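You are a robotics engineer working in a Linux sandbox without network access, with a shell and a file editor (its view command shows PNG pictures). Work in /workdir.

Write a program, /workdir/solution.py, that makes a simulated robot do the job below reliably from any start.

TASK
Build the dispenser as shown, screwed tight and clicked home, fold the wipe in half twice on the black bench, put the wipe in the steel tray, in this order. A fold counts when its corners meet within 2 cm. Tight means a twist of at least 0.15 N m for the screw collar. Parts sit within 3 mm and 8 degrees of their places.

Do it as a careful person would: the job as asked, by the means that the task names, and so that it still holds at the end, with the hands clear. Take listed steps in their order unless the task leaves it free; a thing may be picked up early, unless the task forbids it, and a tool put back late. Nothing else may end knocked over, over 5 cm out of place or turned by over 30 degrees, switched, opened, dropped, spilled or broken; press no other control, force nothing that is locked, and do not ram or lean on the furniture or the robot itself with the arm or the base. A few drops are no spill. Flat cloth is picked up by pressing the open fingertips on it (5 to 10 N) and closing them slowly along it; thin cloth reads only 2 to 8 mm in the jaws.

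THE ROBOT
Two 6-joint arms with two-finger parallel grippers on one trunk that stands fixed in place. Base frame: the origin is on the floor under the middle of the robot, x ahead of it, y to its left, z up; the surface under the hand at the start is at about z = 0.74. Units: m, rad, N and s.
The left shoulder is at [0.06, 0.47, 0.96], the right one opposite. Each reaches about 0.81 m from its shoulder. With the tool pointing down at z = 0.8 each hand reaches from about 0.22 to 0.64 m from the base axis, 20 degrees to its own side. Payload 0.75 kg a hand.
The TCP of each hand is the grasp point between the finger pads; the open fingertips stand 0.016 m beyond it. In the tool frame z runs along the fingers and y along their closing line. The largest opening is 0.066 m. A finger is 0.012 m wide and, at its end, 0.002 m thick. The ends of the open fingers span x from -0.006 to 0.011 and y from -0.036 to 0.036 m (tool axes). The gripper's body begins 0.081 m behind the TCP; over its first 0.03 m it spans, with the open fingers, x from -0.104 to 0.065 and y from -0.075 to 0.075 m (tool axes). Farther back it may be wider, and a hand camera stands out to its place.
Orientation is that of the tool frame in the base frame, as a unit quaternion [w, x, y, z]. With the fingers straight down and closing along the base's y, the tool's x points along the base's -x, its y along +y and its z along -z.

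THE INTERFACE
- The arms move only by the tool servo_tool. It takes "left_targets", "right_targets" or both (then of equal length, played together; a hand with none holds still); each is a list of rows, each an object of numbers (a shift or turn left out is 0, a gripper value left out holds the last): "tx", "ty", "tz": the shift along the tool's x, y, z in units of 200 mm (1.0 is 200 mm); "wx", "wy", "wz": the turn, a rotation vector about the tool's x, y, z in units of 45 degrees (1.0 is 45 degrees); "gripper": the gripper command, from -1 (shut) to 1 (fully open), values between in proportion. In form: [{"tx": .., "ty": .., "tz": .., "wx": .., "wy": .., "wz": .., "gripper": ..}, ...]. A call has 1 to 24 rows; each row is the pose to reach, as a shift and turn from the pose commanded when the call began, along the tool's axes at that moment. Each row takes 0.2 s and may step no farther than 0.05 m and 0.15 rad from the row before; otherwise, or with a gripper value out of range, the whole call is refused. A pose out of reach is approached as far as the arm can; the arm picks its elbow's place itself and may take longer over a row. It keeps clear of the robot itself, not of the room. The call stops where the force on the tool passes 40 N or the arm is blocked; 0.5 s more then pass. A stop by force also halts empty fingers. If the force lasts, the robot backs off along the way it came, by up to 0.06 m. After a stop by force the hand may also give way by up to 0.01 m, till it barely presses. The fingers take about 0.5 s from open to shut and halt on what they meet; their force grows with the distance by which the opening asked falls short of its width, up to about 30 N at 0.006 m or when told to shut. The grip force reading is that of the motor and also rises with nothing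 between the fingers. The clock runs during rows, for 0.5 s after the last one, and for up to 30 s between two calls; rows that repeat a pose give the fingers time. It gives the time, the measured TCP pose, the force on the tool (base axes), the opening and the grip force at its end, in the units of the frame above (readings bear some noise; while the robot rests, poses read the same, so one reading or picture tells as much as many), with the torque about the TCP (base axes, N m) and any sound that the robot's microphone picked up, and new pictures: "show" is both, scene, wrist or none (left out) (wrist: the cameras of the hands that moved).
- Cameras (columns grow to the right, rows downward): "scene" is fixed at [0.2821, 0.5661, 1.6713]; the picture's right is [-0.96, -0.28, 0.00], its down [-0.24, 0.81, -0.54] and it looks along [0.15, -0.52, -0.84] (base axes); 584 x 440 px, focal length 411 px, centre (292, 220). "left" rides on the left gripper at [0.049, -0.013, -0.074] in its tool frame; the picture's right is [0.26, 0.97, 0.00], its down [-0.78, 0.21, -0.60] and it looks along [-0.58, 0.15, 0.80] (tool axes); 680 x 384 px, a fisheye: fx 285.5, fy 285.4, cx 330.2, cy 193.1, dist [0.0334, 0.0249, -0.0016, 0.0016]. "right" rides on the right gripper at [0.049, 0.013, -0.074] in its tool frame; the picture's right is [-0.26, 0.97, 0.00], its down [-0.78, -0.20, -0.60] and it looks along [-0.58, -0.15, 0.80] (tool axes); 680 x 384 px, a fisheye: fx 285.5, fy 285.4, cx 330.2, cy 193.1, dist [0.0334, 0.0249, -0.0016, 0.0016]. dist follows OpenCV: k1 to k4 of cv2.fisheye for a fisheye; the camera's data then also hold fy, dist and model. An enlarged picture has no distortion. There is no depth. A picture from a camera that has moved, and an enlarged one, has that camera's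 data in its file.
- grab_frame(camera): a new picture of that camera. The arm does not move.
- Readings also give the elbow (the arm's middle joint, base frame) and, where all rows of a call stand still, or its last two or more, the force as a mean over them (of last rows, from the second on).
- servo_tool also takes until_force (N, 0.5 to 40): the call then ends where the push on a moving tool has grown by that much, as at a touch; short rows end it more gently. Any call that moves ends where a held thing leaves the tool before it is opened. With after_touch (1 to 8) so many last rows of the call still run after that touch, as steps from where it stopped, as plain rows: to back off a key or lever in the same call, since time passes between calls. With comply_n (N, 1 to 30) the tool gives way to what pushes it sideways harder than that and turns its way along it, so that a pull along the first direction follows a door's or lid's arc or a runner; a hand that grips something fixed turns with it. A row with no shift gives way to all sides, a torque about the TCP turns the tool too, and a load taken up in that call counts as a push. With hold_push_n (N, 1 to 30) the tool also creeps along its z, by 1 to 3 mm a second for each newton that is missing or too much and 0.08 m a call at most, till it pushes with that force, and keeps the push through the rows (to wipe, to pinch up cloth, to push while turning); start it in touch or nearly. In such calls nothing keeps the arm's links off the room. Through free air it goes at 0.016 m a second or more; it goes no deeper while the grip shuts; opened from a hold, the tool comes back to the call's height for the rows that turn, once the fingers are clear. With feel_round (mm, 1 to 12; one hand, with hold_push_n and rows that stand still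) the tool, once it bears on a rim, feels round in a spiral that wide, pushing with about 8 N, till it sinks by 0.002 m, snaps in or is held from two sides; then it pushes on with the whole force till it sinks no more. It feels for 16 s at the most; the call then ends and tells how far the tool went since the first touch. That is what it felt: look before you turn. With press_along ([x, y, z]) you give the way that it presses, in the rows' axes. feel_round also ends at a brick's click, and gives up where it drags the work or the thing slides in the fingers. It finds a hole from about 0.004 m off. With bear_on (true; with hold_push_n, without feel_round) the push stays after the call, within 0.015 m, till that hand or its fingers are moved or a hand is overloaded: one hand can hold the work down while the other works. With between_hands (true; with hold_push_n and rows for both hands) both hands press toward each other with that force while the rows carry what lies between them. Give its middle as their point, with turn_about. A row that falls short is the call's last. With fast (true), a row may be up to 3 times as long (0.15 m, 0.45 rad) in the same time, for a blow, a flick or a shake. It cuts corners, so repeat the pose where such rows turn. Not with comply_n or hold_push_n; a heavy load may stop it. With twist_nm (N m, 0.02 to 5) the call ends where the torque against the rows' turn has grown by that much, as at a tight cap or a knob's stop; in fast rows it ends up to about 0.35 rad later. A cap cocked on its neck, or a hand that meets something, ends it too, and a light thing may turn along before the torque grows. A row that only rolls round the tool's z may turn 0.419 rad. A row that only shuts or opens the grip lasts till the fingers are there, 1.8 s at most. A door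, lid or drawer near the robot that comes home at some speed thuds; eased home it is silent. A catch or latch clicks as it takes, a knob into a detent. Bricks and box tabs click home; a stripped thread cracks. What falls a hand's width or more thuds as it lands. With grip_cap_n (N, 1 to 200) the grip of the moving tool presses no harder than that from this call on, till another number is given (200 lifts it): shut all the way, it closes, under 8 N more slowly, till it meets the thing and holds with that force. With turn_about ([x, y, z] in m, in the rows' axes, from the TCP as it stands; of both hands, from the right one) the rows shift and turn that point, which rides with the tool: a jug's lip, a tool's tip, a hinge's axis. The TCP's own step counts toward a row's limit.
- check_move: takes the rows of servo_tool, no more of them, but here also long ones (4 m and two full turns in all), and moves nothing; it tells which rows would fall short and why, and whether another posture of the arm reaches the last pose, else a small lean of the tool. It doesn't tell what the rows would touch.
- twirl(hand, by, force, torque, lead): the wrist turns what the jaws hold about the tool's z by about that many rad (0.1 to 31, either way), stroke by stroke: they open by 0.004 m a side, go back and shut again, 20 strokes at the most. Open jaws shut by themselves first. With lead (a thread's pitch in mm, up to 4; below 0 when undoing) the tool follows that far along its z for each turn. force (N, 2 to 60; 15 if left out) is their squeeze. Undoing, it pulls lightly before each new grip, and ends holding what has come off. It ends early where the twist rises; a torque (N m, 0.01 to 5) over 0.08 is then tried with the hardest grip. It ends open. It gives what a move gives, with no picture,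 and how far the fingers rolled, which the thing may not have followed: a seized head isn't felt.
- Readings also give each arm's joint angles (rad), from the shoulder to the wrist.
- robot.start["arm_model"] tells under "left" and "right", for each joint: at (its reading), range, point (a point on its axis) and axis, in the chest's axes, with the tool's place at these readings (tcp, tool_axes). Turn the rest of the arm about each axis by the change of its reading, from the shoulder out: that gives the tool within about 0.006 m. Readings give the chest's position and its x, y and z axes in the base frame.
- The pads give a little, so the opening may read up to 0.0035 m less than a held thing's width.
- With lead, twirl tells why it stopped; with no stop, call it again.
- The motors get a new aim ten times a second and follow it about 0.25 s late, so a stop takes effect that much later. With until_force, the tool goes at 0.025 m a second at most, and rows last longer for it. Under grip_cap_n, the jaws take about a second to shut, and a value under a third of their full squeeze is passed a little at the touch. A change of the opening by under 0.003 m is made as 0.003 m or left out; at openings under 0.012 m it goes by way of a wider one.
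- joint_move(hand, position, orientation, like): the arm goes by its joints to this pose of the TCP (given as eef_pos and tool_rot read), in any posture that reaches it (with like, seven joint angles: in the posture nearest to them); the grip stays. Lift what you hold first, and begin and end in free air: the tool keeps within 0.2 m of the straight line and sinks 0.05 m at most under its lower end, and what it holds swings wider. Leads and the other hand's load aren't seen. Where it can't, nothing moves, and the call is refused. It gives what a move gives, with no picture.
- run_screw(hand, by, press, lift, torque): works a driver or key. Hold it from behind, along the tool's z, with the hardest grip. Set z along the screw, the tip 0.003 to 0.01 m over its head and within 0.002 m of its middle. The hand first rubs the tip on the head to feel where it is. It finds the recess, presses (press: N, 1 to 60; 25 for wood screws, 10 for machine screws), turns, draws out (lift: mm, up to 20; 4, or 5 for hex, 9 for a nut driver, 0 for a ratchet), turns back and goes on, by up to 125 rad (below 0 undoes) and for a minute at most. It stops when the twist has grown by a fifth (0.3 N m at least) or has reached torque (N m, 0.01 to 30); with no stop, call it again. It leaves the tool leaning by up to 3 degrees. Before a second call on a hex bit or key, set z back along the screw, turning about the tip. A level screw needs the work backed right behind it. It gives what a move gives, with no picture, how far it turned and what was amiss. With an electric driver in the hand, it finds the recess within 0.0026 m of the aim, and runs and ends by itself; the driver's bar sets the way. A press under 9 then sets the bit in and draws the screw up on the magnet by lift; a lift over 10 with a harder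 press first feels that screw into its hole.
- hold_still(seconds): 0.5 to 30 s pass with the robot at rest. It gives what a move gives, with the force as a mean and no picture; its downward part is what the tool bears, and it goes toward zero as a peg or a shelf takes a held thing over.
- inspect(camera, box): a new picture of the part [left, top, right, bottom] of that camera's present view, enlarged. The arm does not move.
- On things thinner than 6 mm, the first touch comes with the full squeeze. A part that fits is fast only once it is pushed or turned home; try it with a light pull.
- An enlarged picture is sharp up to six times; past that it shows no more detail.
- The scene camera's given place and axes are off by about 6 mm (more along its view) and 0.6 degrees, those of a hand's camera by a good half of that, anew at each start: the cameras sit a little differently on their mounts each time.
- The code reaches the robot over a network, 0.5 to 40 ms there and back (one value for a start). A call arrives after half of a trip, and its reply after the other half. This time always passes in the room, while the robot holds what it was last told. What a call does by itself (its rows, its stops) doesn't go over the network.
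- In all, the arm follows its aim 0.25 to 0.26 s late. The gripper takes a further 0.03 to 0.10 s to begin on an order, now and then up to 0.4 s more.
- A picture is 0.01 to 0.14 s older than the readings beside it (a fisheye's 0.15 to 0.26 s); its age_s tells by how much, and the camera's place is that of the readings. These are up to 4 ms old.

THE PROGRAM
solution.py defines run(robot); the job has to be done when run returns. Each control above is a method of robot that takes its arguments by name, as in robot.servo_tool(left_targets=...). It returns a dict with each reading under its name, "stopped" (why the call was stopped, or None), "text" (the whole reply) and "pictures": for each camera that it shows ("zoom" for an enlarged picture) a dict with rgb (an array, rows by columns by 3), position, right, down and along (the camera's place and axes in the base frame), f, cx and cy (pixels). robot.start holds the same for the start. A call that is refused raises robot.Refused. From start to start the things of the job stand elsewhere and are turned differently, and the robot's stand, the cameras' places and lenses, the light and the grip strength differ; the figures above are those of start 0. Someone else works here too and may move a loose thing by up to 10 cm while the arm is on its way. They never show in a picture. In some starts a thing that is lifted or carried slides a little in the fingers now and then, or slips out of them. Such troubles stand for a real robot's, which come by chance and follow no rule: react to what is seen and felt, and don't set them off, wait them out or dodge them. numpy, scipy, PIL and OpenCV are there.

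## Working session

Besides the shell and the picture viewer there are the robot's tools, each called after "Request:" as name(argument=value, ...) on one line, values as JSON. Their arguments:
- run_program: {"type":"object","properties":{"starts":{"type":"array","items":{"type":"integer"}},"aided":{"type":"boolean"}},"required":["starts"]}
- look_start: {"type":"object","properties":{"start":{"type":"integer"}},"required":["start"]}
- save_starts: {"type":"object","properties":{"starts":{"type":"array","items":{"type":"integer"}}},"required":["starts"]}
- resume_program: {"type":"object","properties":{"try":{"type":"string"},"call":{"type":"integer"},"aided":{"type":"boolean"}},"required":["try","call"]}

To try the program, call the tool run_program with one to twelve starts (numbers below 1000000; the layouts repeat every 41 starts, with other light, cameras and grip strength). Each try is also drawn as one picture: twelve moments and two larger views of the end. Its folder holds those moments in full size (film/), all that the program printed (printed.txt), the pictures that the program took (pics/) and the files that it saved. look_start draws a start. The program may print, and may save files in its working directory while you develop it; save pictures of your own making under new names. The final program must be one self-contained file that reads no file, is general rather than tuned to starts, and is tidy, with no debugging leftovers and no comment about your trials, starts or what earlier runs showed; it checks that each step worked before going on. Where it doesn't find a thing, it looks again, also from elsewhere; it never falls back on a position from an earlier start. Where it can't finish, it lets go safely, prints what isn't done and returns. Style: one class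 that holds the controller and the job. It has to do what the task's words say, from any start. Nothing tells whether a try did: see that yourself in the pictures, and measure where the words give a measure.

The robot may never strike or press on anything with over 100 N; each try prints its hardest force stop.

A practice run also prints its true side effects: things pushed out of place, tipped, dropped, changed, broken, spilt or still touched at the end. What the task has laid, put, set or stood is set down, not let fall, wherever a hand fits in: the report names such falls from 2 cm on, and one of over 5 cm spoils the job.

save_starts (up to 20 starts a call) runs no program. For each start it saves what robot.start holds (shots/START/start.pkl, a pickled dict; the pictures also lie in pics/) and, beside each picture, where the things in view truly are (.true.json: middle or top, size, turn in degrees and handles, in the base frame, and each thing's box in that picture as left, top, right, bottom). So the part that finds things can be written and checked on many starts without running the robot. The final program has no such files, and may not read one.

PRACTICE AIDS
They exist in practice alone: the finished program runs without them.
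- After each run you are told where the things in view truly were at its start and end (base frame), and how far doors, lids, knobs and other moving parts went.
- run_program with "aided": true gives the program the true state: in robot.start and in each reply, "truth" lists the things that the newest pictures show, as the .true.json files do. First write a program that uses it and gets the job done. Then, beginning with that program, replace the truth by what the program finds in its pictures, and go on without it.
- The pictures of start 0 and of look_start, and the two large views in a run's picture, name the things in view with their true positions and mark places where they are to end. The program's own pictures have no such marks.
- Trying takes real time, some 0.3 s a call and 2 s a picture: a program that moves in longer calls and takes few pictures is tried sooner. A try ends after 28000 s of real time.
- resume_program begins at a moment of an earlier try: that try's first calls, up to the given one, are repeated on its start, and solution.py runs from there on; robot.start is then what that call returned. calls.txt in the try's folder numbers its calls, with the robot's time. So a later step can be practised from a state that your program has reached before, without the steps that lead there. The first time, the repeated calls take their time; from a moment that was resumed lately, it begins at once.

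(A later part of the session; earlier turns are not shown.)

```bash
cd /workdir && cat src/20_arm.py && cat dev/cloth_util.py dev/spy.py dev/cloth14.py
```

```text
    # ------------------------------------------------------------------ kinematics

    def describe_arm(self, name):
        """Geometry, friction estimate and calibration of one arm."""
        start = self.robot.start
        model = start['arm_model'][name]
        used = [0, 1, 3, 4, 5, 6]
        at = np.array(model['at'])[used]
        axes = np.array(model['axis'])[used]
        _, shoulder, elbow, _, wrist, _ = np.array(model['point'])[used]
        upper, fore, hand = elbow - shoulder, wrist - elbow, np.array(model['tcp']) - wrist
        arm = Record(
            name=name, shoulder=shoulder + start['chest position'], lengths=norm([upper, fore, hand]),
            crook=np.arctan2(upper[:2] @ unit((wrist - shoulder)[:2]), upper[2]) - at[1],
            signs=np.sign([axes[0, 2], 1, 1, axes[3] @ fore, 1, axes[5] @ hand]),
            limits=np.array(model['range'])[used],
            sag=np.array([0, -0.009, -0.004, 0, 0, 0]),                     # middle of each joint's dead band
            play=np.array([0.0065, 0.012, 0.009, 0.003, 0.0025, 0.0055]),   # half of its width
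            unsure=False,                                                   # the robot has changed its own aim
            errors=np.zeros(len(ARM_ERRORS)), held=None, rested=True,
            balance=self.white_balance(start['pictures'][name]['rgb']))
        self.note_readings(arm, start)
        arm.command = arm.q + arm.sag
        arm.mount = inverse(self.forward(arm, arm.q)) @ self.given_pose(start['pictures'][name])
        arm.lens = self.make_view(arm, start['pictures'][name])
        return arm

    @staticmethod
    def forward(arm, q):
        """Tool pose at these joint angles."""
        upper, fore, hand = arm.lengths
        a, b = q[1] + arm.crook, q[1] + q[2]
        waist = turn(Z * q[0])
        R = waist @ turn(Y * b) @ turn(Z * q[3]) @ turn(Y * q[4]) @ turn(Z * q[5])
        wrist = waist @ [upper * np.sin(a) + fore * np.sin(b), 0, upper * np.cos(a) + fore * np.cos(b)]
        return pose(arm.shoulder + wrist + hand * R[:, 2], R)

    @staticmethod
    def backward(arm, T):
        """Joint angles (elbow up, wrist bent down) for tool poses; the arm is stretched if they are too far."""
        upper, fore, hand = arm.lengths
        wrist = T[..., :3, 3] - hand * T[..., :3, 2] - arm.shoulder
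        reach = np.minimum(norm(wrist), upper + fore - 1e-6)
        waist, zenith = azimuth(wrist), np.arctan2(norm(wrist[..., :2]), wrist[..., 2])
        a = zenith - np.arccos((upper ** 2 + reach ** 2 - fore ** 2) / (2 * upper * reach))
        b = zenith + np.arccos((fore ** 2 + reach ** 2 - upper ** 2) / (2 * fore * reach))
        c, s = np.cos(waist), np.sin(waist)
        axes = [[c * np.cos(b), s * np.cos(b), -np.sin(b)], [-s, c, 0 * b], [c * np.sin(b), s * np.sin(b), np.cos(b)]]
        W = np.einsum('ij...,...jk->ik...', axes, T[..., :3, :3])
        return np.array([waist, a - arm.crook, b - a + arm.crook, np.arctan2(W[1, 2], W[0, 2]),
                         np.arccos(np.clip(W[2, 2], -1, 1)), np.arctan2(W[2, 1], -W[2, 0])]).T

    def tool(self, arm, q=None, errors=None):
        """Where the tool truly is at these (or the present) joint readings."""
        q = arm.q if q is None else q
        errors = arm.errors if errors is None else errors
        return shifted(self.forward(arm, q + errors[:6]), errors[6:9])

    def joints(self, arm, T):
        """The joint readings at which the tool truly has this pose."""
        return self.backward(arm, shifted(T, -arm.errors[6:9])) - arm.errors[:6]

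    def strain(self, arm, T):
        """How awkward poses are for the arm: 0 is easy, 1 or more is not to be used."""
        q = self.joints(arm, T)
        bend = q[..., 2] - arm.crook
        room = np.minimum(q - arm.limits[:, 0], arm.limits[:, 1] - q)[..., [0, 1, 3, 4, 5]].min(-1)
        return np.max([(0.85 - bend) / 0.4, (bend - 2.2) / 0.35, (0.7 - q[..., 4]) / 0.52, (0.4 - room) / 0.33], 0, initial=0)

    # ------------------------------------------------------------------ motion

    def note_readings(self, arm, reply):
        w, x, y, z = reply[arm.name + '_tool_rot']
        arm.q = self.backward(arm, pose(reply[arm.name + '_eef_pos'], Rotation.from_quat([x, y, z, w]).as_matrix()))
        arm.posture = list(reply[arm.name + '_joint angles'])
        arm.width = reply[arm.name + '_grip_width']
        arm.force = np.array(reply.get(arm.name + '_mean force', reply[arm.name + '_contact_force']))
        arm.torque = np.array(reply[arm.name + '_ft_torque'])

    def call(self, control, **arguments):
        """Use one of the robot's controls and note what it reads afterwards."""
        reply = getattr(self.robot, control)(**arguments)
        self.sounds += str(reply.get('heard') or '')
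        for arm in self.arms:
            self.note_readings(arm, reply)
        return reply

    def drive(self, moves, free=True, relax=False, steady=False, **options):
        """Play joint paths of equal length, given as (arm, joint rows, openings or None).

        Each joint is aimed past its target by its dead band; with steady, the way of the whole path counts for
        that. In free air what is left over teaches the band. With relax the aim ends in the middle of the band,
        where the joint doesn't creep.
        """
        plans, pushes = [], []
        for arm, path, openings in moves:
            way = np.vstack([arm.q, path])
            index, span = np.arange(1, len(way)), len(way) if steady else 2
            ahead = way[np.minimum(index + span, len(path))] - way[np.maximum(index - span - 1, 0)]
            push = np.clip(ahead / 0.0015, -1, 1) ** 3
            aims = way[1:] + arm.sag + arm.play * push
            plans.append((arm, np.vstack([aims, aims[-1], way[-1] + arm.sag]) if relax else aims, openings))
            pushes.append(push[-1])
        reply = self.play(plans, **options)
        for (arm, path, _), push in zip(moves, pushes):
            if free and not arm.unsure:
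                miss = np.clip(path[-1] - arm.q, -0.015, 0.015) * (np.abs(push) > 0.9)
                arm.sag += miss * [0.4, 0.4, 0.4, 0.3, 0.2, 0.3]
                arm.play = np.clip(arm.play + 0.08 * miss * push, 0.001, 0.02)
        return reply

    def play(self, plans, **options):
        """Send the motors these aims, given as (arm, joint rows, openings or None); steps that are too long are split."""
        arms, aims, done = [arm for arm, _, _ in plans], np.stack([aims for _, aims, _ in plans], axis=1), 0
        while done < len(aims):
            origins, rows = [inverse(self.forward(arm, arm.command)) for arm in arms], np.zeros((len(arms), 6))
            targets = {arm.name + '_targets': [] for arm in arms}
            for _ in range(24):
                commands, before = np.array([arm.command for arm in arms]), rows
                for share in 0.5 ** np.arange(12):
                    between = commands + share * (aims[done] - commands)
                    rows = np.array([offset(pose(), origin @ self.forward(arm, q)) for arm, origin, q in zip(arms, origins, between)])
                    if np.all(norm((rows - before).reshape(-1, 2, 3)) < (0.0495, 0.148)):
                        break
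                for (arm, _, openings), arm.command, row in zip(plans, between, rows / np.repeat([0.2, np.pi / 4], 3)):
                    grip = {} if openings is None else {'gripper': self.grip_value(np.take(openings, done, mode='clip'))}
                    targets[arm.name + '_targets'].append(dict(zip(ROW_KEYS, row.tolist()), **grip))
                done += share == 1
                if done == len(aims):
                    break
            reply = self.call('servo_tool', **targets, **options)
            for arm in arms:
                arm.rested = False
                if reply['stopped'] or 'out of reach' in reply['text']:
                    arm.command, arm.unsure = arm.q + arm.sag, True
            if reply['stopped']:
                break
        for arm in arms:
            self.check_grip(arm, reply)
        return reply

    @staticmethod
    def grip_value(opening):
        return float(np.clip(2 * opening / OPENING - 1, -1, 1))

    def anchor(self, arm):
        """In free air, give the motors an aim that is known again."""
        if arm.unsure:
            aim = arm.q + arm.sag
            T = self.forward(arm, aim)
            x, y, z, w = Rotation.from_matrix(T[:3, :3]).as_quat().tolist()
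            self.call('joint_move', hand=arm.name, position=T[:3, 3].tolist(), orientation=[w, x, y, z], like=arm.posture)
            self.note('anchor', aim - arm.sag - arm.q)  # dev
            arm.command, arm.unsure, arm.rested = aim, False, False

    def line(self, arm, goal, start=None, speed=0.034, rows=None):
        """Joint rows along the straight line to a pose, easing off at the end; speed is the longest step."""
        start = self.tool(arm) if start is None else start
        first, last = self.joints(arm, start), self.joints(arm, goal)

        def between(s):
            return pose(start[:3, 3] + s * (goal - start)[:3, 3], self.tool(arm, first + s * (last - first))[:3, :3])

        shares = np.linspace(0, 1, 13)
        poses = [between(s) for s in shares]
        effort = np.cumsum([0] + [max(norm((b - a)[:3, 3]) / speed, angle_between(a, b) / 0.105, 1e-6)
                                  for a, b in zip(poses, poses[1:])])
        steps = self.eased(rows or effort[-1]) * effort[-1]
        return np.array([self.joints(arm, between(s)) for s in np.interp(steps, effort, shares)])

    @staticmethod
    def eased(length):
        """Fractions of a way that is so many full steps long, with short first and last steps."""
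        steps = np.r_[0.6, np.ones(max(0, int(np.ceil(length - 1.4)))), 0.6, 0.2]
        return np.cumsum(steps) / steps.sum()

    def move(self, arm, goal, opening=None, speed=0.034, **options):
        return self.drive([(arm, self.line(arm, goal, speed=speed), opening)], **options)

    def nudge(self, arm, point, shift):
        """Shift a point of the tool a little by three joints alone; friction keeps the others just where they are."""
        here, joints = self.tool(arm), np.eye(6)[[1, 3, 4]]
        effect = np.array([offset(here, self.tool(arm, arm.q + 1e-3 * joint), point)[:3] for joint in joints]) * 1e3
        change = np.linalg.solve(effect @ effect.T + 4e-4 * np.eye(3), effect @ shift) @ joints
        shares = np.linspace(0, 1, int(norm(shift) / 0.003) + 2)[1:]
        return self.drive([(arm, arm.q + np.outer(shares, change), None)], free=False, relax=True, steady=True)

    @staticmethod
    def slant(arm, point):
        """The way that a point goes, for each unit of depth, when the shoulder alone lowers it."""
        lever = point - arm.shoulder
        return heading(azimuth(lever)) * lever[2] / norm(lever[:2]) - Z

    def settle(self, arm, goal, point, tolerance):
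        """Bring a point of the tool, which is near its place, right there."""
        slant = self.slant(arm, apply(goal, point))
        for _ in range(7):
            miss = offset(self.tool(arm), goal, point)[:3]
            aside = miss + slant * miss[2]
            self.note('settle', aside[:2], miss[2] * 1000)  # dev
            if norm(aside) < tolerance and abs(miss[2]) < 0.0018:
                break
            if norm(aside) < 0.0035:
                self.nudge(arm, point, miss if abs(miss[2]) > 0.0012 else aside)
            else:
                self.move(arm, goal, speed=0.015, relax=True)

    def jaws(self, arm, opening, **options):
        """Open or shut the jaws where the hand stands."""
        rows = [{'gripper': self.grip_value(opening)}] * 2
        return self.call('servo_tool', **{arm.name + '_targets': rows}, **options)

    def loading(self, arm, point, force=0.0, twist=0.0):
        """How far to aim each joint ahead for a point of the tool to bear straight down and to twist clockwise."""
        here = self.tool(arm)
        effect = np.array([offset(here, self.tool(arm, arm.q - nudge), point) for nudge in 1e-4 * np.eye(6)]) * 1e4
        return (force * effect[:, 2] + twist * effect[:, 5]) / STIFFNESS

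    def press(self, arm, point, force, twist=0.0):
        """Load what the tool touches or holds."""
        shares = np.r_[np.linspace(0, 1, int(force / 3) + 2)[1:], 1]
        path = arm.q + np.outer(shares, self.loading(arm, point, force, twist))
        return self.drive([(arm, path, None)], free=False, steady=True)

    def ease(self, arm):
        """Let the arm stand without pushing."""
        return self.drive([(arm, [arm.q], None)], free=False)
class Cloth(Dev):
    def shot(self,tag,c=None,size=0.2):
        c=self.wc if c is None else c
        w=self.snap(tag,np.array(c),size).get('wipe')
        if w:self.wc=np.array(w['centre']);self.own=np.array(w['own_corners']);self.note('WIPE',tag,(self.own*1000-[0,0,740]).round().astype(int).tolist(),w['top_z'],w['lies_open'],{k:v for k,v in w.items() if k not in('name','centre','corners','top_z','own_corners','lies_open','box')},'#%d'%(self.n-1))
        return self.own
    def hand(self,arm,tag):
        self.calls+=1;u=self.project(self.imagine(arm,self.tool(arm)),apply(self.tool(arm),TIP))
        r=self.robot.inspect(camera=arm.name,box=[float(x) for x in(u[0]-150,max(0,u[1]-125),u[0]+150,min(384,u[1]+100))])
        cv2.imwrite('t%02d_%s.jpg'%(self.n,tag),r['pictures']['zoom']['rgb'][...,::-1]);self.n+=1
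        for w in r.get('truth',[]):
            if w['name']=='wipe':self.wc=np.array(w['centre']);self.own=np.array(w['own_corners']);self.note('WIPE',tag,(self.own*1000-[0,0,740]).round().astype(int).tolist(),w['top_z'],w['lies_open'],'#%d'%(self.n-1))
    def mm(self,p):return ((np.array(p)-self.gauge)*1000-[0,0,740]).round().astype(int).tolist()
    def begin(self):
        w=[t for t in self.robot.start['truth'] if t['name']=='wipe'][0];self.wc=np.array(w['centre']);own=self.own=np.array(w['own_corners'])
        c=CACHE.get(tuple(np.round(self.scene0['position'],3).tolist()))
        if c:
            self.layout=c['start']
            for arm,v in zip(self.arms,c['arms']):arm.errors,arm.sag,arm.play=map(np.array,v);arm.unsure=True
            for k,T in c['places'].items():self.set_place(k,np.array(T),FORMS[k.split()[0]])
            self.park(self.right);self.park(self.left)
        else:self.layout=-1;self.survey();self.save('survey')
        self.wipe=np.array([self.places[f'corner {i}'].pose[:3,3] for i in range(4)]);self.wipe[:,2]=BENCH
        self.gauge=(self.wipe.mean(0)-own.mean(0))*[1,1,0];self.note('GAUGE',self.gauge)
    def probe(self,name,tag,arms=()):
        if name!='wipe':return Dev.probe(self,name,tag)
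        self.note('TIPS',tag,self.mm([apply(self.tool(a),TIP) for a in self.arms]),'WIDTH',*[round(a.width*1000,1) and '%.1f'%(a.width*1000) for a in self.arms])
        if tag in('set','shut'):return
        for a in arms:self.hand(a,tag)
        if not arms:self.shot(tag,self.wc,0.17)
    def show_cloth(self,tag,views,centre,reach,cell,points):
        counts=np.full(2,4*int(reach/cell/2));origin=centre[:2]-(counts-1)*cell/2
        m=np.zeros(counts,np.uint8);m[tuple(np.round((points[:,:2]-origin)/cell).astype(int).T)]=1
        ims=[]
        for v in views:
            im,w=self.chart(v,origin,cell,counts,BENCH+0.003);im=(im*np.where(w>0,1,0.4)[...,None]).clip(0,255).astype(np.uint8)[...,::-1].copy()
            cv2.drawContours(im,cv2.findContours(m,cv2.RETR_LIST,cv2.CHAIN_APPROX_NONE)[0],-1,(0,0,255),1);ims.append(im[::-1,::-1])
        cv2.imwrite('t%02d_%s.jpg'%(self.n,tag),np.hstack(ims))
        pickle.dump(dict(views=[{**vars(v),'arm':v.arm.name,'smooth':None,'rgb':cv2.imencode('.jpg',(v.rgb/v.arm.balance).round().clip(0,255).astype(np.uint8),[1,96])[1]} for v in views],centre=centre,reach=reach,cell=cell),open('t%02d.pkl'%self.n,'wb'));self.n+=1
def run(robot):
    j=Cloth(robot)
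    try:main(j,robot)
    except Exception:j.note(traceback.format_exc());print(traceback.format_exc()[-200:])
class Spy:
    def __init__(s,robot,job):s.r=robot;s.j=job;s.start=robot.start;s.Refused=robot.Refused
    def __getattr__(s,name):
        def f(**a):
            r=getattr(s.r,name)(**a)
            for w in r.get('truth',None) or []:
                if w['name']=='wipe' and r.get('pictures'):s.j.own=np.array(w['own_corners']);s.j.wc=np.array(w['centre']);s.j.hull=np.array(w['corners'])
            return r
        return f
def rel(j,C,P):return (apply(inverse(C),np.array(P))*1000).round().astype(int).tolist()
def seen(j,route,miss):
    c=j.own+j.gauge;d=(c-route.target[:3,3]);low=d[(d[:,2]<0.02)&(norm(d)<0.1)]
    t=(low.mean(0)*[1,1,0]) if len(low) else None
    R=route.target[:3,:3]
    j.note('SEEN',route.arm.name,'vision',None if miss is None else (miss@R)[:2],'truth',*[(x@R) for x in low])
    return miss if miss is not None and (t is None or norm(miss-t)<0.012) else t if t is not None else np.zeros(3)
Cloth.seen=seen
old_probe=Cloth.probe
def probe(j,name,tag,arms=()):
    old_probe(j,name,tag,arms)
    if name=='wipe' and tag not in('shut',):
        for r in j.routes:
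            C=r.source if tag in('set','held') else r.target;tip=apply(j.tool(r.arm),TIP);c=j.own+j.gauge
            near=[p for p in c if norm(p-tip)<0.09 or norm(p-C[:3,3])<0.09]
            j.note('AT',j.phase,tag,r.arm.name[0],'tip',rel(j,C,tip),'corners',*[rel(j,C,p) for p in near],'w','%.1f'%(r.arm.width*1000))
Cloth.probe=probe
def gaps(j,tag):
    j.shot(tag,j.wc,0.17);c=j.own;j.note('GAPS',tag,[round(1000*norm((c[a]-c[b]))) for a in range(4) for b in range(a)])
LIST=[0,3,5,9,18,7,8,10,12,4,15,2]
LIST=[0,3,5,9,18,7,8,10,16,4,15,2]
def fmt(P):return ' '.join('('+' '.join(str(int(round(v))) for v in p*1000)+')' for p in P)
def truth(j):
    j.robot.inspect(camera='scene',box=[0.,0.,584.,440.]);j.calls+=1
def layers(j,tag):
    P=apply(inverse(j.C),(j.own+j.gauge)[j.ids]);j.note('STACK',j.phase,tag,fmt(np.vstack([P[0],P[1:]-P[0]])),'max',round(1000*norm(P[:,None]-P).max()));return P
base_probe=Cloth.probe
def probe2(j,name,tag,arms=()):
    if tag=='touch':truth(j);layers(j,tag)
    elif tag=='slid':j.hand(arms[0],tag);layers(j,tag)
    elif tag=='leg' and j.phase==2 or tag=='held' and j.phase!=3:pass
    else:base_probe(j,name,tag,arms)
Cloth.probe=probe2
def peer(j,tag):
    s=j.peering(j.C,j.arms);j.make_way(s.arm,j.C);j.travel(s.arm,j.tiptoe(s.point,s.yaw,s.lean),OPENING)
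    v=j.look(s.arm,apply(j.C,[(-0.02,-0.02,0),(0.06,-0.01,0),(-0.01,0.06,0),(0.05,0.05,0.01)]))
    cv2.imwrite('t%02d_peer.jpg'%j.n,(v.rgb/v.arm.balance).round().clip(0,255).astype(np.uint8)[...,::-1],[1,98])
    pickle.dump(dict(view={**vars(v),'arm':v.arm.name,'rgb':None},balance=v.arm.balance,tool=j.tool(v.arm),C=j.C,own=(j.own+j.gauge)[j.ids],phase=j.phase,tag=tag),open('t%02d.pkl'%j.n,'wb'));j.n+=1
    return layers(j,tag+' #%d c%.0f'%(j.n-1,s.cost))[:,:2]
def centre(j,C,ids):
    j.ids=ids;j.C=shifted(C,((j.own+j.gauge)[ids[0]]-C[:3,3])*[1,1,0])
def square1(j,C,ids,k):
    centre(j,C,ids);layers(j,'laid')
    j.stroke(j.C,(0.052,0.052),(0.041,0.041),(0.004,0.004),(0.0,0.04)[k%2])
    P=peer(j,'ironed');d=P[0]+0.002-P[1]
    if 0.005<norm(d)<0.05 and (P[1]-P[0]).max()>0.006:
        a=P[1]+0.02;j.stroke(j.C,P[0]+0.004,a,a+d);peer(j,'drawn')
def square2(j,tries,P):
    for n in range(tries):
        lo,up=P[:2].max(0),P[2:].max(0);p=P[2:].mean(0)-P[:2].mean(0)
        if norm(P[:,None]-P).max()<0.01 or norm(P[:,None]-P).max()>0.07:return
        free=P[2:].min(0)-lo;over=P[:2].min(0)-up
        if free.max()>0.007:
            i=free.argmax();pin=lo+0.012;pin[i]=lo[i]+0.003
            if over.max()>0.007:
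                i=over.argmax();a=up+0.02;a[i]=up[i]+0.005;d=-p;tag='ears'
            else:a=up+0.018;d=P[:2].mean(0)-P[3];tag='pull'
        elif over.max()>0.007:
            i=over.argmax();a=up+0.012;a[i]=up[i]+0.005;d=-p;pin=a+unit(unit(d)+[0.5,0.5])*0.066;tag='push'
        elif (P[3]-P[:3].max(0)).max()>0.007:
            lo=P[:3].max(0);i=(P[3]-lo).argmax();pin=lo+0.012;pin[i]=lo[i]+0.003;a=P[3]+0.018;d=P[:3].mean(0)-P[3];tag='outer'
        else:return
        if max(norm(a-pin),norm(a+d-pin))>0.069:a=pin+unit(a-pin)*0.067
        j.stroke(j.C,pin,a,a+d);P=peer(j,tag)
def aim(j,routes,reach):
    DispenserJob.aim_at_corners(j,routes,reach)
    if j.phase==2:
        s=routes[0].target[:3,:2]@j.under*[1,1,0]
        if reach>0.04:s=s-routes[0].target[:3,0]*j.under[0]
        for r in routes:r.target=shifted(r.target,s)
Cloth.aim_at_corners=aim
def main(j,robot):
    L,R=j.arms;j.robot=Spy(robot,j);j.begin();k=LIST.index(j.layout);j.map_room();j.under=np.array([(0.028,-0.025),(0.032,0.004),(-0.015,0)][k%3]);FIRST_FOLD.drift=0.01
    FIRST_FOLD.legs[-1][0][-1]=(0.022,0.014,0.02,0,0,0,2);SECOND_FOLD.legs[2]=([(0.115,0.016,0.067,0.55,0.4,0.7,1)],0.02,0.04)
    j.phase=1;p=j.plan_first_fold(j.wipe);j.note('PLAN',p.cost,j.mm(p.result))
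    a,b=[int(np.argmin(norm(j.own-r.source[:3,3]))) for r in p.routes];order=[(2*a-b)%4,a,b,(2*b-a)%4]
    j.bring(p);j.wipe=p.result
    for r,ids in zip(p.routes,(order[:2],order[:1:-1])):square1(j,r.target,ids,k)
    j.phase=2;j.find_wipe();gaps(j,'fold1');j.note('OUTLINE',j.mm(j.wipe))
    p=j.plan_second_fold(j.wipe,1500);j.note('PLAN',p.cost)
    order=order if min(norm(j.own[b]-r.source[:3,3]) for r in p.routes)<0.1 else order[::-1]
    j.bring(p);j.wipe=p.result;centre(j,p.routes[0].target,order);layers(j,'laid')
    across=0.018+j.under[1];C=shifted(j.C,j.C[:3,0]*j.under[0]*0.6)
    j.make_way(j.plan_smoothing(C,across).arm,C);j.smooth(C,across,0.08)
    square2(j,2,peer(j,'smooth'))
    j.phase=3;j.find_wipe();gaps(j,'fold2');j.note('OUTLINE',j.mm(j.wipe));centre(j,j.corner(j.wipe,0,1),order);layers(j,'before')
    p=j.plan_laying(j.wipe,600);j.note('PLAN',p.cost);j.bring(p);j.wipe=p.result
    centre(j,shifted(j.corner(j.wipe,0,1),Z*0.004),order);peer(j,'tray')
    j.park(R);gaps(j,'end')
```

```bash
cd /workdir && cat tmp/e3.sh; bash tmp/e3.sh 032 "STACK" | cut -c1-130 | grep -v "touch\|slid" | head -150
```

```text
r=$1;shift;pat=$1;shift
for s in ${@:-0 3 5 9 18 7 8 10 16 4 15 2}; do echo "== $s"; grep -E "$pat" runs/${r}_start$s/log.txt | cut -d' ' -f3- | sed 's/, / /g' | cut -c1-150; done
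== 0
STACK 1 laid (0 0 1) (10 3 1) max 10
STACK 1 ironed #11 c0 (-40 -23 1) (-1 4 2) max 4
STACK 1 laid (0 0 1) (8 10 1) max 13
STACK 1 ironed #13 c0 (-30 -23 1) (7 8 4) max 12
STACK 1 drawn #15 c0 (-28 -20 1) (3 4 1) max 5
STACK 2 laid (0 0 1) (1 1 1) (52 -23 29) (42 -22 29) max 64
STACK 2 smooth #26 c0 (9 -4 1) (0 1 2) (30 -32 11) (29 -22 7) max 45
STACK 2 ears #28 c0 (-15 22 1) (10 -10 0) (21 -31 10) (23 -24 8) max 39
STACK 2 ears #30 c0 (-30 45 1) (10 -14 0) (15 -34 8) (17 -28 7) max 38
STACK 3 before (0 0 1) (14 -8 0) (26 -25 8) (26 -19 7) max 37
STACK 3 tray #39 c0 (0 0 1) (1 1 2) (31 -24 9) (31 -22 9) max 41
== 3
STACK 1 laid (0 0 1) (8 2 5) max 10
STACK 1 ironed #11 c0 (3 3 1) (-7 9 0) max 11
STACK 1 drawn #13 c0 (12 -2 1) (-7 10 4) max 13
STACK 1 laid (0 0 1) (11 4 3) max 12
STACK 1 ironed #15 c0 (8 0 1) (7 5 2) max 9
STACK 1 drawn #17 c0 (7 0 1) (8 6 3) max 10
STACK 2 laid (0 0 1) (4 -1 5) (36 10 16) (52 12 32) max 62
STACK 2 smooth #28 c0 (9 -2 1) (2 0 5) (32 8 2) (28 9 5) max 33
STACK 2 pull #30 c0 (-11 -2 1) (2 -1 2) (33 5 2) (33 7 11) max 35
STACK 2 pull #32 c0 (-42 3 1) (2 -1 3) (35 1 2) (35 -2 12) max 37
STACK 3 before (0 0 1) (2 -1 3) (34 5 2) (35 2 12) max 37
STACK 3 tray #41 c1 (0 0 1) (-1 7 3) (35 5 1) (38 -3 7) max 41
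== 5
STACK 1 laid (0 0 1) (0 8 3) max 9
STACK 1 ironed #11 c0 (-35 -25 1) (-6 7 5) max 10
STACK 1 drawn #13 c0 (-51 -65 1) (46 -4 3) max 46
STACK 1 laid (0 0 1) (5 5 1) max 7
STACK 1 ironed #15 c0 (-21 -19 1) (-2 5 2) max 5
STACK 2 laid (0 0 1) (-16 -3 2) (-20 0 13) (-3 16 40) max 44
STACK 2 smooth #26 c0 (5 5 1) (-16 -6 0) (-20 -4 3) (-19 1 6) max 21
STACK 3 before (0 0 1) (-17 1 0) (-21 5 3) (-18 8 6) max 22
STACK 3 tray #35 c0 (0 0 1) (-3 -5 2) (-6 3 5) (1 2 8) max 10
== 9
STACK 1 laid (0 0 1) (19 -1 4) max 19
STACK 1 ironed #11 c0 (4 1 1) (30 1 2) max 30
STACK 1 drawn #13 c0 (-20 3 1) (31 -2 3) max 31
STACK 1 laid (0 0 1) (11 11 1) max 16
STACK 1 ironed #15 c0 (2 3 1) (9 12 1) max 15
STACK 1 drawn #17 c0 (-1 4 1) (4 7 1) max 8
STACK 2 laid (0 0 1) (-2 31 1) (54 -72 27) (87 -76 28) max 141
STACK 2 smooth #28 c0 (3 2 1) (-6 26 -1) (41 -79 0) (41 -85 11) max 122
STACK 3 before (0 0 1) (6 24 -1) (2 -85 0) (0 -90 11) max 115
== 18
STACK 1 laid (0 0 1) (5 7 2) max 9
STACK 1 ironed #11 c0 (-40 -27 1) (-6 8 7) max 12
STACK 1 drawn #13 c0 (-32 -34 1) (-8 8 4) max 12
STACK 1 laid (0 0 1) (15 4 1) max 16
STACK 1 ironed #15 c0 (-24 -18 1) (2 2 1) max 3
STACK 2 laid (0 0 1) (4 -9 2) (32 -8 19) (49 -6 24) max 55
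STACK 2 smooth #26 c0 (4 4 1) (2 -8 1) (30 -11 8) (40 -10 8) max 42
STACK 2 pull #28 c0 (-24 14 1) (15 -15 4) (31 -13 15) (35 -11 13) max 39
STACK 2 pull #30 c0 (-40 25 1) (6 -16 1) (26 -18 7) (30 -15 7) max 34
STACK 3 before (0 0 1) (9 -15 1) (28 -13 7) (32 -10 7) max 34
STACK 3 tray #39 c0 (0 0 1) (2 -12 0) (28 -18 7) (36 -18 7) max 41
== 7
STACK 1 laid (0 0 1) (11 5 1) max 12
STACK 1 ironed #11 c0 (2 1 1) (4 8 1) max 9
STACK 1 drawn #13 c0 (0 1 1) (6 12 2) max 13
STACK 1 laid (0 0 1) (19 7 7) max 22
STACK 1 ironed #15 c1 (5 3 1) (14 9 3) max 17
STACK 1 drawn #17 c1 (-1 1 1) (12 8 6) max 16
STACK 2 laid (0 0 1) (8 6 1) (-24 10 17) (-5 14 39) max 42
STACK 2 smooth #28 c0 (0 6 1) (8 6 1) (-26 6 4) (-25 2 8) max 35
STACK 2 push #30 c0 (2 3 1) (7 4 1) (-21 1 3) (-10 -4 4) max 29
STACK 2 push #32 c0 (5 4 1) (5 3 1) (-22 0 0) (-11 -1 4) max 28
STACK 3 before (0 0 1) (6 2 1) (-22 6 0) (-11 2 4) max 29
STACK 3 tray #41 c0 (0 0 2) (7 7 0) (-19 12 5) (-9 -6 3) max 26
== 8
STACK 1 laid (0 0 1) (7 0 8) max 10
STACK 1 ironed #11 c0 (-39 -31 1) (-5 7 7) max 11
STACK 1 drawn #13 c0 (-36 -34 1) (-6 9 11) max 16
STACK 1 laid (0 0 1) (24 34 0) max 42
STACK 1 ironed #15 c0 (-39 -33 1) (28 31 0) max 42
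STACK 1 drawn #17 c0 (-50 -50 1) (17 28 2) max 33
STACK 2 laid (0 0 1) (-8 -3 4) (29 -24 14) (53 -36 12) max 70
STACK 2 smooth #28 c0 (6 -2 1) (-8 -4 1) (16 -33 15) (27 -38 18) max 52
STACK 2 ears #30 c0 (9 -2 1) (-8 -6 0) (21 -32 13) (23 -33 12) max 42
STACK 2 ears #32 c0 (7 -1 1) (-6 -8 0) (15 -36 9) (15 -34 9) max 40
STACK 3 before (0 0 1) (-9 -3 0) (-5 -38 9) (-4 -36 9) max 39
STACK 3 tray #41 c0 (0 0 1) (-9 1 1) (-3 -34 12) (1 -37 7) max 40
== 10
STACK 1 laid (0 0 1) (10 3 2) max 10
STACK 1 ironed #11 c0 (5 3 1) (1 5 1) max 5
STACK 1 laid (0 0 1) (17 7 1) max 18
STACK 1 ironed #13 c0 (6 3 1) (10 7 1) max 12
STACK 1 drawn #15 c0 (10 2 1) (4 3 1) max 5
STACK 2 laid (0 0 1) (1 5 2) (26 23 8) (19 16 12) max 35
STACK 2 smooth #26 c0 (7 1 1) (-3 6 1) (23 23 6) (1 28 6) max 33
STACK 2 pull #28 c0 (6 -18 1) (0 10 1) (23 19 6) (4 27 8) max 30
STACK 2 pull #30 c0 (0 -28 1) (0 5 0) (36 24 5) (8 26 10) max 44
STACK 3 before (0 0 1) (0 5 0) (32 27 5) (4 27 10) max 42
STACK 3 tray #39 c0 (0 0 1) (1 14 1) (37 34 2) (14 24 4) max 51
== 16
STACK 1 laid (0 0 1) (10 -1 2) max 10
STACK 1 ironed #11 c0 (-37 -24 1) (10 -7 2) max 12
STACK 1 drawn #13 c0 (-45 -19 1) (11 -7 8) max 15
STACK 1 laid (0 0 1) (4 13 11) max 17
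STACK 1 ironed #15 c0 (-34 -30 1) (5 10 7) max 13
STACK 1 drawn #17 c0 (-31 -33 1) (4 8 6) max 11
STACK 2 laid (0 0 1) (-7 14 9) (-7 5 7) (5 2 18) max 20
STACK 2 smooth #28 c0 (7 -5 1) (-9 11 2) (-9 4 3) (-8 2 9) max 14
STACK 3 before (0 0 1) (-11 11 2) (-10 3 3) (-8 2 9) max 15
STACK 3 tray #37 c0 (0 0 1) (-13 13 3) (-7 9 3) (0 -3 8) max 21
== 4
STACK 1 laid (0 0 1) (19 2 0) max 19
STACK 1 ironed #11 c0 (1 1 1) (-4 9 0) max 10
STACK 1 drawn #13 c0 (5 -3 1) (-6 9 0) max 11
STACK 1 laid (0 0 1) (14 7 6) max 17
STACK 1 ironed #15 c0 (4 2 1) (7 8 3) max 11
STACK 1 drawn #17 c0 (5 5 1) (4 6 5) max 9
STACK 2 laid (0 0 1) (5 -2 0) (51 -47 5) (56 -51 16) max 77
STACK 2 smooth #28 c0 (4 0 1) (2 0 1) (53 -47 0) (53 -52 10) max 75
STACK 3 before (0 0 1) (2 -1 1) (38 -56 0) (36 -60 10) max 71
STACK 3 tray #37 c0 (0 0 1) (0 7 3) (49 -48 0) (48 -50 8) max 74
== 15
STACK 1 laid (0 0 1) (21 3 5) max 22
STACK 1 ironed #11 c0 (-37 -24 1) (21 -2 3) max 21
STACK 1 drawn #13 c0 (-50 -19 1) (17 0 13) max 22
STACK 1 laid (0 0 1) (18 13 1) max 22
STACK 1 ironed #15 c0 (-32 -29 1) (15 12 1) max 19
STACK 1 drawn #17 c0 (-36 -28 1) (6 4 1) max 7
STACK 2 laid (0 0 1) (-8 21 12) (-1 60 12) (56 32 31) max 71
STACK 2 smooth #28 c0 (6 -3 2) (-11 21 9) (-5 57 4) (-6 24 7) max 57
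STACK 3 before (0 0 2) (-9 22 9) (1 57 4) (-4 25 7) max 57
STACK 3 tray #37 c0 (0 0 10) (-17 20 -2) (-9 52 -4) (-6 17 0) max 53
== 2
STACK 1 laid (0 0 1) (13 -1 3) max 14
STACK 1 ironed #11 c0 (3 4 1) (11 -4 1) max 11
STACK 1 drawn #13 c0 (-1 7 1) (9 -5 1) max 10
STACK 1 laid (0 0 1) (9 12 5) max 16
STACK 1 ironed #15 c0 (7 -1 1) (8 13 4) max 16
STACK 1 drawn #17 c0 (8 -3 1) (5 8 5) max 10
STACK 2 laid (0 0 1) (-8 10 1) (-7 7 13) (-2 5 18) max 19
STACK 2 smooth #28 c0 (4 0 1) (-8 10 1) (-11 7 5) (-7 3 8) max 14
STACK 3 before (0 0 1) (-9 10 1) (-12 7 5) (-7 3 8) max 15
STACK 3 tray #37 c0 (0 0 4) (-4 12 0) (-4 14 4) (4 6 5) max 15
```

```bash
cd /workdir && diff tmp/06_parts_032.py src/06_parts.py; diff tmp/70_wipe_032.py src/70_wipe.py; cat dev/plan1.py dev/plan2.py; cat tools/dry.py; cat dev/util.py
```

```text
81a82,84
> QUARTER = 0.147                 # and of the quartered one
> OVERHANG = 0.06                 # how far the end that is turned over first lands beyond the other
> HAULS = (0.07, 0.1, 0.13)       # how far the wipe may be drawn back before that
95c98
<     gap=SIDE / 2, facing=(1, 1, 0), opening=0.052, bite=(0.011, 0.011, 0), slide=(0.011, 0.011, 0), lean=(0, 0, 0), care=2,
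---
>     gap=SIDE / 2, berth=SIDE / 2, facing=(1, 1, 0), opening=0.052, bite=(0.011, 0.011, 0), slide=(0.011, 0.011, 0), lean=(0, 0, 0), care=2,
101,106c104,116
<     gap=0.0725, facing=(1, 1, 0), opening=OPENING, bite=(0.01, 0.01, 0), slide=(0.012, 0.012, 0), lean=(0.6, 0.6, 0), care=3,
<     haul=0.09, slack=0.024, drift=-0.012,
<     legs=[([(0.28, 0.016, 0.045, 0, 0, 0.6, 2)], 0.02, 0),
<           ([(0.215, 0.016, 0.08, 0.15, 0, 0.7, 2), (0.152, 0.016, 0.085, 0.35, 0.2, 0.7, 2)], 0.02, 0.06),
<           ([(0.098, 0.016, 0.07, 0.55, 0.4, 0.7, 1)], 0.02, 0.03),
<           ([(0.062, 0.016, 0.042, 0.65, 0.55, 0.6, 1), (0.037, 0.016, 0.02, 0.7, 0.6, 0.6, 3)], 0.012, 0)])
---
>     gap=0.0725, berth=0.0725, facing=(1, 1, 0), opening=OPENING, bite=(0.012, 0.012, 0), slide=(0.012, 0.012, 0), lean=(0.6, 0.6, 0), care=3,
>     slack=0.024, drift=-0.012,
>     legs=[([(0.27, 0.016, 0.06, 0, 0, 0.6, 1)], 0.02, 0),
>           ([(0.21, 0.016, 0.105, 0.15, 0, 0.7, 1), (0.15, 0.016, 0.115, 0.35, 0.2, 0.7, 1)], 0.02, 0.06),
>           ([(0.07, 0.016, 0.11, 0.55, 0.4, 0.7, 1), (0.02, 0.016, 0.065, 0.65, 0.55, 0.6, 1),
>             (-0.015, 0.016, 0.022, 0.7, 0.6, 0.6, 2)], 0.014, 0)])
> MATCHING = Record(
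>     gap=0.0725, berth=0.125, facing=(1, 1, 0), opening=OPENING, bite=(0.012, 0.012, 0), slide=(0.011, 0.011, 0), lean=(0.2, 0.2, 0), care=2,
>     slack=0.02, drift=0.01,
>     legs=[([(0.02, 0.016, 0.085, 0.1, 0, 0.4, 1), (0.08, 0.016, 0.125, 0.2, -0.1, 0.5, 1), (0.135, 0.016, 0.13, 0.4, -0.2, 0.5, 1),
>             (0.175, 0.016, 0.105, 0.4, -0.2, 0.5, 1)], 0.016, 0.06),
>           ([(0.125, 0.016, 0.095, 0.3, 0, 0.5, 1), (0.085, 0.016, 0.068, 0.2, 0, 0.4, 1)], 0.014, 0.03),
>           ([(0.042, 0.016, 0.042, 0.1, 0.1, 0.3, 1), (0.014, 0.014, 0.02, 0, 0.2, 0.2, 2)], 0.012, 0)])
108c118
<     gap=np.inf, facing=(1, 1, 0), opening=OPENING, bite=(0.012, 0.012, 0), slide=(0.01, 0.01, 0), lean=(0, 0, 0), care=2,
---
>     gap=np.inf, berth=np.inf, facing=(1, 1, 0), opening=OPENING, bite=(0.012, 0.012, 0), slide=(0.01, 0.01, 0), lean=(0, 0, 0), care=2,
66,72d65
<     def crease(outline):
<         """The frame at the middle of the side between an outline's last two corners; its x points inward."""
<         along = unit(outline[3] - outline[2])
<         inward = np.cross(along, Z) * np.sign(np.cross(along, Z) @ (outline[0] - outline[2]))
<         return pose(outline[2:].mean(0), turn(Z * azimuth(inward)))
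< 
<     @staticmethod
124c117
<             options.append(self.stance(route.arm, source, style.gap, spots, route.yaw + skew, leans,
---
>             options.append(self.stance(route.arm, source, style.berth, spots, route.yaw + skew, leans,
187a181,188
>     def plan_matching(self, outline, limit=100):
>         """How to lift the overhanging end of the quartered wipe and lay it on the end beneath; corners 0 and 1 are its own."""
>         after, ends = outline.copy(), sorted([0, 1], key=lambda i: -outline[i, 1])
>         after[:2] = outline[:2] + unit(outline[:1:-1] - outline[:2]) * (norm(outline[:1:-1] - outline[:2]).sum() - 2 * QUARTER)
>         cost = self.plan_laying(outline + (after - outline)[:2].mean(0) * [[1], [1], [0.5], [0.5]], limit).cost
>         plan = self.plan_routes(outline, after, ends, ends, MATCHING, limit - cost)
>         return Record(cost=plan.cost + cost, routes=plan.routes, result=after)
> 
189c190
<         """How to turn one end of the halved wipe over onto the other; corners 0 and 1 are those of its open side."""
---
>         """How to turn one end of the halved wipe over and past the other; corners 0 and 1 are those of its open side."""
194,202c195,205
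<             after = outline + unit(outline[sources[0]] - outline[targets[0]]) * SECOND_FOLD.haul
<             after[sources] = (after[sources] + after[targets]) / 2
<             room = self.spare_room(after)
<             if room > 0.008:
<                 result = after[sorted(targets) + end[::-1]]
<                 cost = 0.02 / room + self.plan_laying(result + self.crease(result)[:3, 0] * 0.025, limit).cost
<                 plan = self.plan_routes(outline, after, sources, targets, SECOND_FOLD, min(limit, best.cost) - cost)
<                 if plan.cost < np.inf:
<                     best = Record(cost=plan.cost + cost, routes=plan.routes, result=result)
---
>             back = unit(outline[sources[0]] - outline[targets[0]])
>             for haul in HAULS:
>                 after = outline + back * haul
>                 result = np.vstack([after[sorted(targets)] + back * x for x in (-OVERHANG, QUARTER - OVERHANG / 2)])[[0, 1, 3, 2]]
>                 room = self.spare_room(result)
>                 if room > 0.008:
>                     plan = self.plan_routes(outline, after, sources, targets, SECOND_FOLD, min(limit, best.cost))
>                     if plan.cost < np.inf:
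>                         cost = plan.cost + 0.02 / room + self.plan_matching(result, min(limit, best.cost) - plan.cost).cost
>                         if cost < best.cost:
>                             best = Record(cost=cost, routes=plan.routes, result=result)
382,415d384
< 
<     def astride(self, corner, pin, spot):
<         """The best stance of either hand with a fingertip on each of two spots in a corner's frame."""
<         line, options = corner[:3, :3] @ (spot - pin), []
<         for arm in self.arms:
<             way = azimuth(corner[:3, 3] - arm.shoulder)
<             for yaw in way + wrap(azimuth(line) - way + np.array([-0.5, 0.5]) * np.pi):
<                 leans = np.outer(np.arange(-20, 21) * 0.05, heading(yaw))
<                 options.append(self.stance(arm, corner, np.inf, [(pin + spot) / 2], yaw, leans, norm(leans) ** 2, norm(line)))
<         return min(options, key=lambda option: option.cost)
< 
<     def stroke(self, corner, pin, start, end, hover=0.0):
<         """Pin the wipe with one fingertip while the other slides from start to end, all given in a corner's frame."""
<         pin, start, end = (np.r_[spot[:2], 0] for spot in (pin, start, end))
<         stance = self.astride(corner, pin, max(start, end, key=lambda spot: norm(spot - pin)))
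<         arm, lean, poses = stance.arm, stance.lean @ heading(stance.yaw), []
<         spots = np.linspace(start, end, int(norm(end - start) / 0.005) + 2)
<         for spot in spots:
<             line = corner[:3, :3] @ (spot - pin)
<             yaw = stance.yaw + wrap(azimuth(line) + np.pi / 2 - stance.yaw, np.pi)
<             point = apply(corner, (pin + spot) / 2) + heading(yaw) * np.clip(lean / 30, -0.005, 0.005)
<             poses.append(turned(self.tiptoe(point, yaw, heading(yaw) * lean), np.cross(unit(line), Z) * hover, apply(corner, pin)))
<         widths = np.clip(norm(spots - pin) - 0.002, 0.013, OPENING)
<         self.note('stroke', arm.name, stance.cost, lean, pin[:2], start[:2], end[:2])  # dev
<         self.make_way(arm, corner)
<         self.travel(arm, shifted(poses[0], Z * 0.035), widths[0])
<         self.touch_down(arm, shifted(poses[0], Z * 0.002))
<         self.probe('wipe', 'touch', [arm])  # dev
<         shift = offset(poses[0], self.tool(arm), TIP)[:3] - Z * 0.0005
<         path = [self.joints(arm, shifted(T, shift)) for T in poses + poses[-1:]]
<         self.drive([(arm, path + self.loading(arm, TIP, 3), np.r_[widths, widths[-1]])], free=False, steady=True)
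<         self.note('stroked', *[apply(inverse(corner) @ self.tool(arm), TIP + Y * s * (arm.width / 2 + 0.001)) for s in (1, -1)], arm.force)  # dev
<         self.probe('wipe', 'slid', [arm])  # dev
<         self.move(arm, shifted(self.tool(arm), Z * 0.03), speed=0.008, free=False, steady=True)
def main(j,robot):
    j.begin();j.map_room();t=time.time();p=j.plan_first_fold(j.wipe)
    if p.cost>=100:print(j.layout,'no plan',round(time.time()-t));return
    q=j.plan_second_fold(p.result);m=j.plan_matching(q.result)
    f=lambda P:(P[:,:2]*1000).round().astype(int).tolist()
    print(j.layout,round(time.time()-t),'s',round(p.cost,1),[round(r.cost,1) for x in (p,q,m) for r in x.routes],f(p.result[:2]),f(q.result))
def main(j,robot):
    j.begin();j.map_room();t=time.time()
    print(j.layout,'nest',j.places['nest'].pose[:2,3],'tray',j.places['tray'].pose[:2,3],'wipe',j.wipe.mean(0)[:2])
    Q=np.array([[0,1,0],[0,-1,0],[1,-1,0],[1,1,0]])*[0.177,0.0725,0]
    H=np.array([[0,1,0],[0,-1,0],[1,-1,0],[1,1,0]])*[0.3,0.0725,0]
    # (x,y): middle of the bottom's free end; yaw: inward
    for name in ('match','fold.04','fold.09','fold.14'):
      print(name)
      for yaw in range(-180,180,30):
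        ok=[]
        for x,y in np.mgrid[0.24:0.66:0.03,-0.24:0.25:0.04].reshape(2,-1).T:
            T=pose((x,y,BENCH),turn(Z*np.radians(yaw)));res=apply(T,Q-X*OVERHANG)
            if j.spare_room(res)<0.008:continue
            e=sorted([0,1],key=lambda i:-res[i,1])
            if name=='match':c=j.plan_routes(res,apply(T,Q),e,e,MATCHING,30).cost
            else:
                src=apply(T,H-X*float(name[4:]))
                if j.spare_room(src)<0.008:continue
                c=j.plan_routes(src,apply(T,H),[3-i for i in e],e,SECOND_FOLD,30).cost
            if c<30:ok.append((round(c,1),round(x,2),round(y,2)))
        if ok:o=np.array(ok);print('  yaw',yaw,len(ok),'best',np.array(min(ok)),'x',o[:,1].min(),o[:,1].max(),'y',o[:,2].min(),o[:,2].max())
"""Run solution.py against a crude stand-in robot, to catch coding slips."""
import sys,os,pickle,runpy,numpy as np,copy,shutil
from scipy.spatial.transform import Rotation as R
class Robot:
    class Refused(Exception):pass
    def __init__(s,n):
        s.start=pickle.load(open(f'/workdir/shots/{n}/start.pkl','rb'));s.st={k:v for k,v in s.start.items() if k!='pictures'}
        import json,glob
        t=json.load(open(glob.glob(f'/workdir/shots/{n}/pics/*scene*.true.json')[0]));s.truth=s.start['truth']=t if isinstance(t,list) else t.get('things',t.get('truth'))
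        s.T={a:s.pose(s.st[a+'_eef_pos'],s.st[a+'_tool_rot']) for a in('left','right')};s.T0=copy.deepcopy(s.T)
    def pose(s,p,q):
        T=np.eye(4);T[:3,3]=p;T[:3,:3]=R.from_quat([*q[1:],q[0]]).as_matrix();return T
    def reply(s,**more):
        for a,T in s.T.items():
            q=R.from_matrix(T[:3,:3]).as_quat();s.st[a+'_eef_pos']=T[:3,3].tolist();s.st[a+'_tool_rot']=[q[3],*q[:3]]
        return dict(s.st,stopped=None,text='',truth=s.truth,**more)
    def servo_tool(s,left_targets=None,right_targets=None,**o):
        if left_targets and right_targets:assert len(left_targets)==len(right_targets)
        for a,rows in(('left',left_targets),('right',right_targets)):
            if not rows:continue
            assert len(rows)<=24;last=np.eye(4)
            for r in rows:
                S=np.eye(4);S[:3,3]=[r.get(k,0)*.2 for k in('tx','ty','tz')];S[:3,:3]=R.from_rotvec([r.get(k,0)*np.pi/4 for k in('wx','wy','wz')]).as_matrix()
                D=np.linalg.inv(last)@S;last=S
                if max(np.linalg.norm(D[:3,3])/.05,R.from_matrix(D[:3,:3]).magnitude()/.15)>(3 if o.get('fast') else 1):raise s.Refused('long row')
                if 'gripper' in r:s.st[a+'_grip_width']=max(0.002,(r['gripper']+1)*.033)
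            s.T[a]=s.T[a]@last
        s.st['clock']+=0.5+0.2*len(left_targets or right_targets)
        return s.reply()
    def hold_still(s,seconds):s.st['clock']+=seconds;return s.reply()
    def joint_move(s,hand,position,orientation,like):s.T[hand]=s.pose(position,orientation);return s.reply()
    def pic(s,c):
        p=dict(s.start['pictures'][c])
        if c in s.T:
            D=s.T[c]@np.linalg.inv(s.T0[c]);p['position']=D[:3,:3]@p['position']+D[:3,3]
            for k in('right','down','along'):p[k]=D[:3,:3]@p[k]
        return p
    def grab_frame(s,camera):return s.reply(pictures={camera:s.pic(camera)})
    def inspect(s,camera,box):return s.reply(pictures={'zoom':s.pic(camera)})
if __name__=='__main__':
    d='/workdir/tmp/dry/'+sys.argv[1];shutil.rmtree(d,ignore_errors=True);os.makedirs(d);os.chdir(d)
    g={};exec(compile(open('/workdir/solution.py').read(),'/workdir/solution.py','exec'),g);J=g['DispenserJob'];old=J.find_wipe
    def find_wipe(j,*a,**k):
        w=j.wipe.copy()
        try:r=old(j,*a,**k)
        finally:j.wipe=w
        return r
    J.find_wipe=find_wipe
    g['run'](Robot(int(sys.argv[1])))
import pickle,time,traceback
np.set_printoptions(precision=4,suppress=True,linewidth=200)
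NAMES=dict(bottle='dispenser bottle',pump='dispenser pump',sleeve='travel lock sleeve',collar='screw collar',dish='pump dish',cover='dust cover',wipe='wipe',tray='steel tray',stand='pump stand')
KNOWN=('clock','left_','right_','chest','stops so far','left joints allow','right joints allow')
class Dev(DispenserJob):
    n=0;calls=0;clock=0;snaps=True
    def __init__(self,robot):
        DispenserJob.__init__(self,robot);self.scene0={k:v for k,v in robot.start['pictures']['scene'].items() if k!='rgb'}
    def call(self,control,**a):
        r=DispenserJob.call(self,control,**a);self.clock=r['clock'];self.calls+=1
        x=[l for l in r['text'].split('\n') if l and not l.startswith(KNOWN)]
        if x:self.note('  !!',control,' | '.join(x))
        return r
    def look(self,*a,**k):
        self.calls+=1;return DispenserJob.look(self,*a,**k)
    def note(self,*w):
        def f(x):
            if isinstance(x,np.ndarray) and x.dtype.kind=='f':return str(np.round(x*1000,1) if abs(x).max()<0.3 else np.round(x,3))
            if isinstance(x,float):return '%.4f'%x
            if isinstance(x,(tuple,list)):return '('+' '.join(map(f,x))+')'
            return str(x)
        open('log.txt','a').write('%d %.0fs '%(self.calls,self.clock)+' '.join(map(f,w))+'\n')
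    def trace(self,tag,view,form,fit,guess,others=()):
        self.note(tag,'sup %.2f n %d'%(fit.support,fit.count),offset(guess,fit.pose,form.middle),'at',apply(fit.pose,form.middle),'#%d'%self.n)
        im=view.rgb[...,::-1].clip(0,255).astype(np.uint8).copy();e=self.edges(view,form,fit.pose,others)
        for p in self.project(view,apply(fit.pose,e.points)):cv2.circle(im,tuple(np.round(p*16).astype(int).tolist()),22,(255,0,255),-1,cv2.LINE_AA,4)
        cv2.imwrite('t%02d_%s.jpg'%(self.n,tag.replace(' ','_')),im)
        pickle.dump(dict(view={**vars(view),'arm':view.arm.name,'smooth':None,'rgb':cv2.imencode('.jpg',view.rgb.clip(0,255).astype(np.uint8),[1,96])[1]},errors=view.arm.errors.copy(),guess=guess,fit=vars(fit),others=[([k for k in FORMS if FORMS[k] is f][0],T) for f,T in others]),open('t%02d.pkl'%self.n,'wb'));self.n+=1
    def snap(self,tag,c,size):
        sc=self.scene0;C=self.given_pose(sc);self.calls+=1
        d=apply(inverse(C),c);u=np.clip(sc['cx']+sc['f']*d[0]/d[2],20,564);v=np.clip(sc['cy']+sc['f']*d[1]/d[2],20,420);h=size/d[2]*sc['f']
        r=self.robot.inspect(camera='scene',box=[float(x) for x in(max(0,u-h*1.33),max(0,v-h),min(584,u+h*1.33),min(440,v+h))])
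        cv2.imwrite('t%02d_%s.jpg'%(self.n,tag),r['pictures']['zoom']['rgb'][...,::-1]);self.n+=1
        return {k:t for t in r.get('truth',[]) for k in NAMES if NAMES[k]==t['name']}
    def probe(self,name,tag):
        if tag=='slipped':
            T=self.snap(name+'_'+tag,self.tool(self.left)[:3,3],0.15);self.note('TRUTH slipped',self.tool(self.left)[:3,3],T.get(name));return
        if name in('bottle','pump') and tag!='done':return
        T=self.snap(name+'_'+tag,self.places['nest'].pose[:3,3]+Z*0.085,0.075)
        if 'bottle' in T:
            b=np.array(T['bottle']['centre']);self.note('TRUTH',name,tag,'bottle',b,T['bottle']['tilt'],T['bottle']['yaw'],*[(k,np.array(T[k]['centre'])-b,T[k]['tilt'],T[k]['yaw']) for k in STEPS if k in T and k in('pump',name) and k!='bottle' and norm((T[k]['centre']-b)[:2])<0.03],'#%d'%(self.n-1))
    def save(self,tag):
        keep={k:v for k,v in vars(self).items() if k!='robot'}
        class P(pickle.Pickler):
            def persistent_id(s,o):
                if isinstance(o,Record):
                    for k in FORMS:
                        if FORMS[k] is o:return k
        P(open('state_%s.pkl'%tag,'wb')).dump(keep);self.note('SAVED',tag)
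    @classmethod
    def load(cls,robot,data):
        import io
        class U(pickle.Unpickler):
            def persistent_load(s,k):return FORMS[k]
        j=cls.__new__(cls);vars(j).update(U(io.BytesIO(data)).load());j.robot=robot;return j
```

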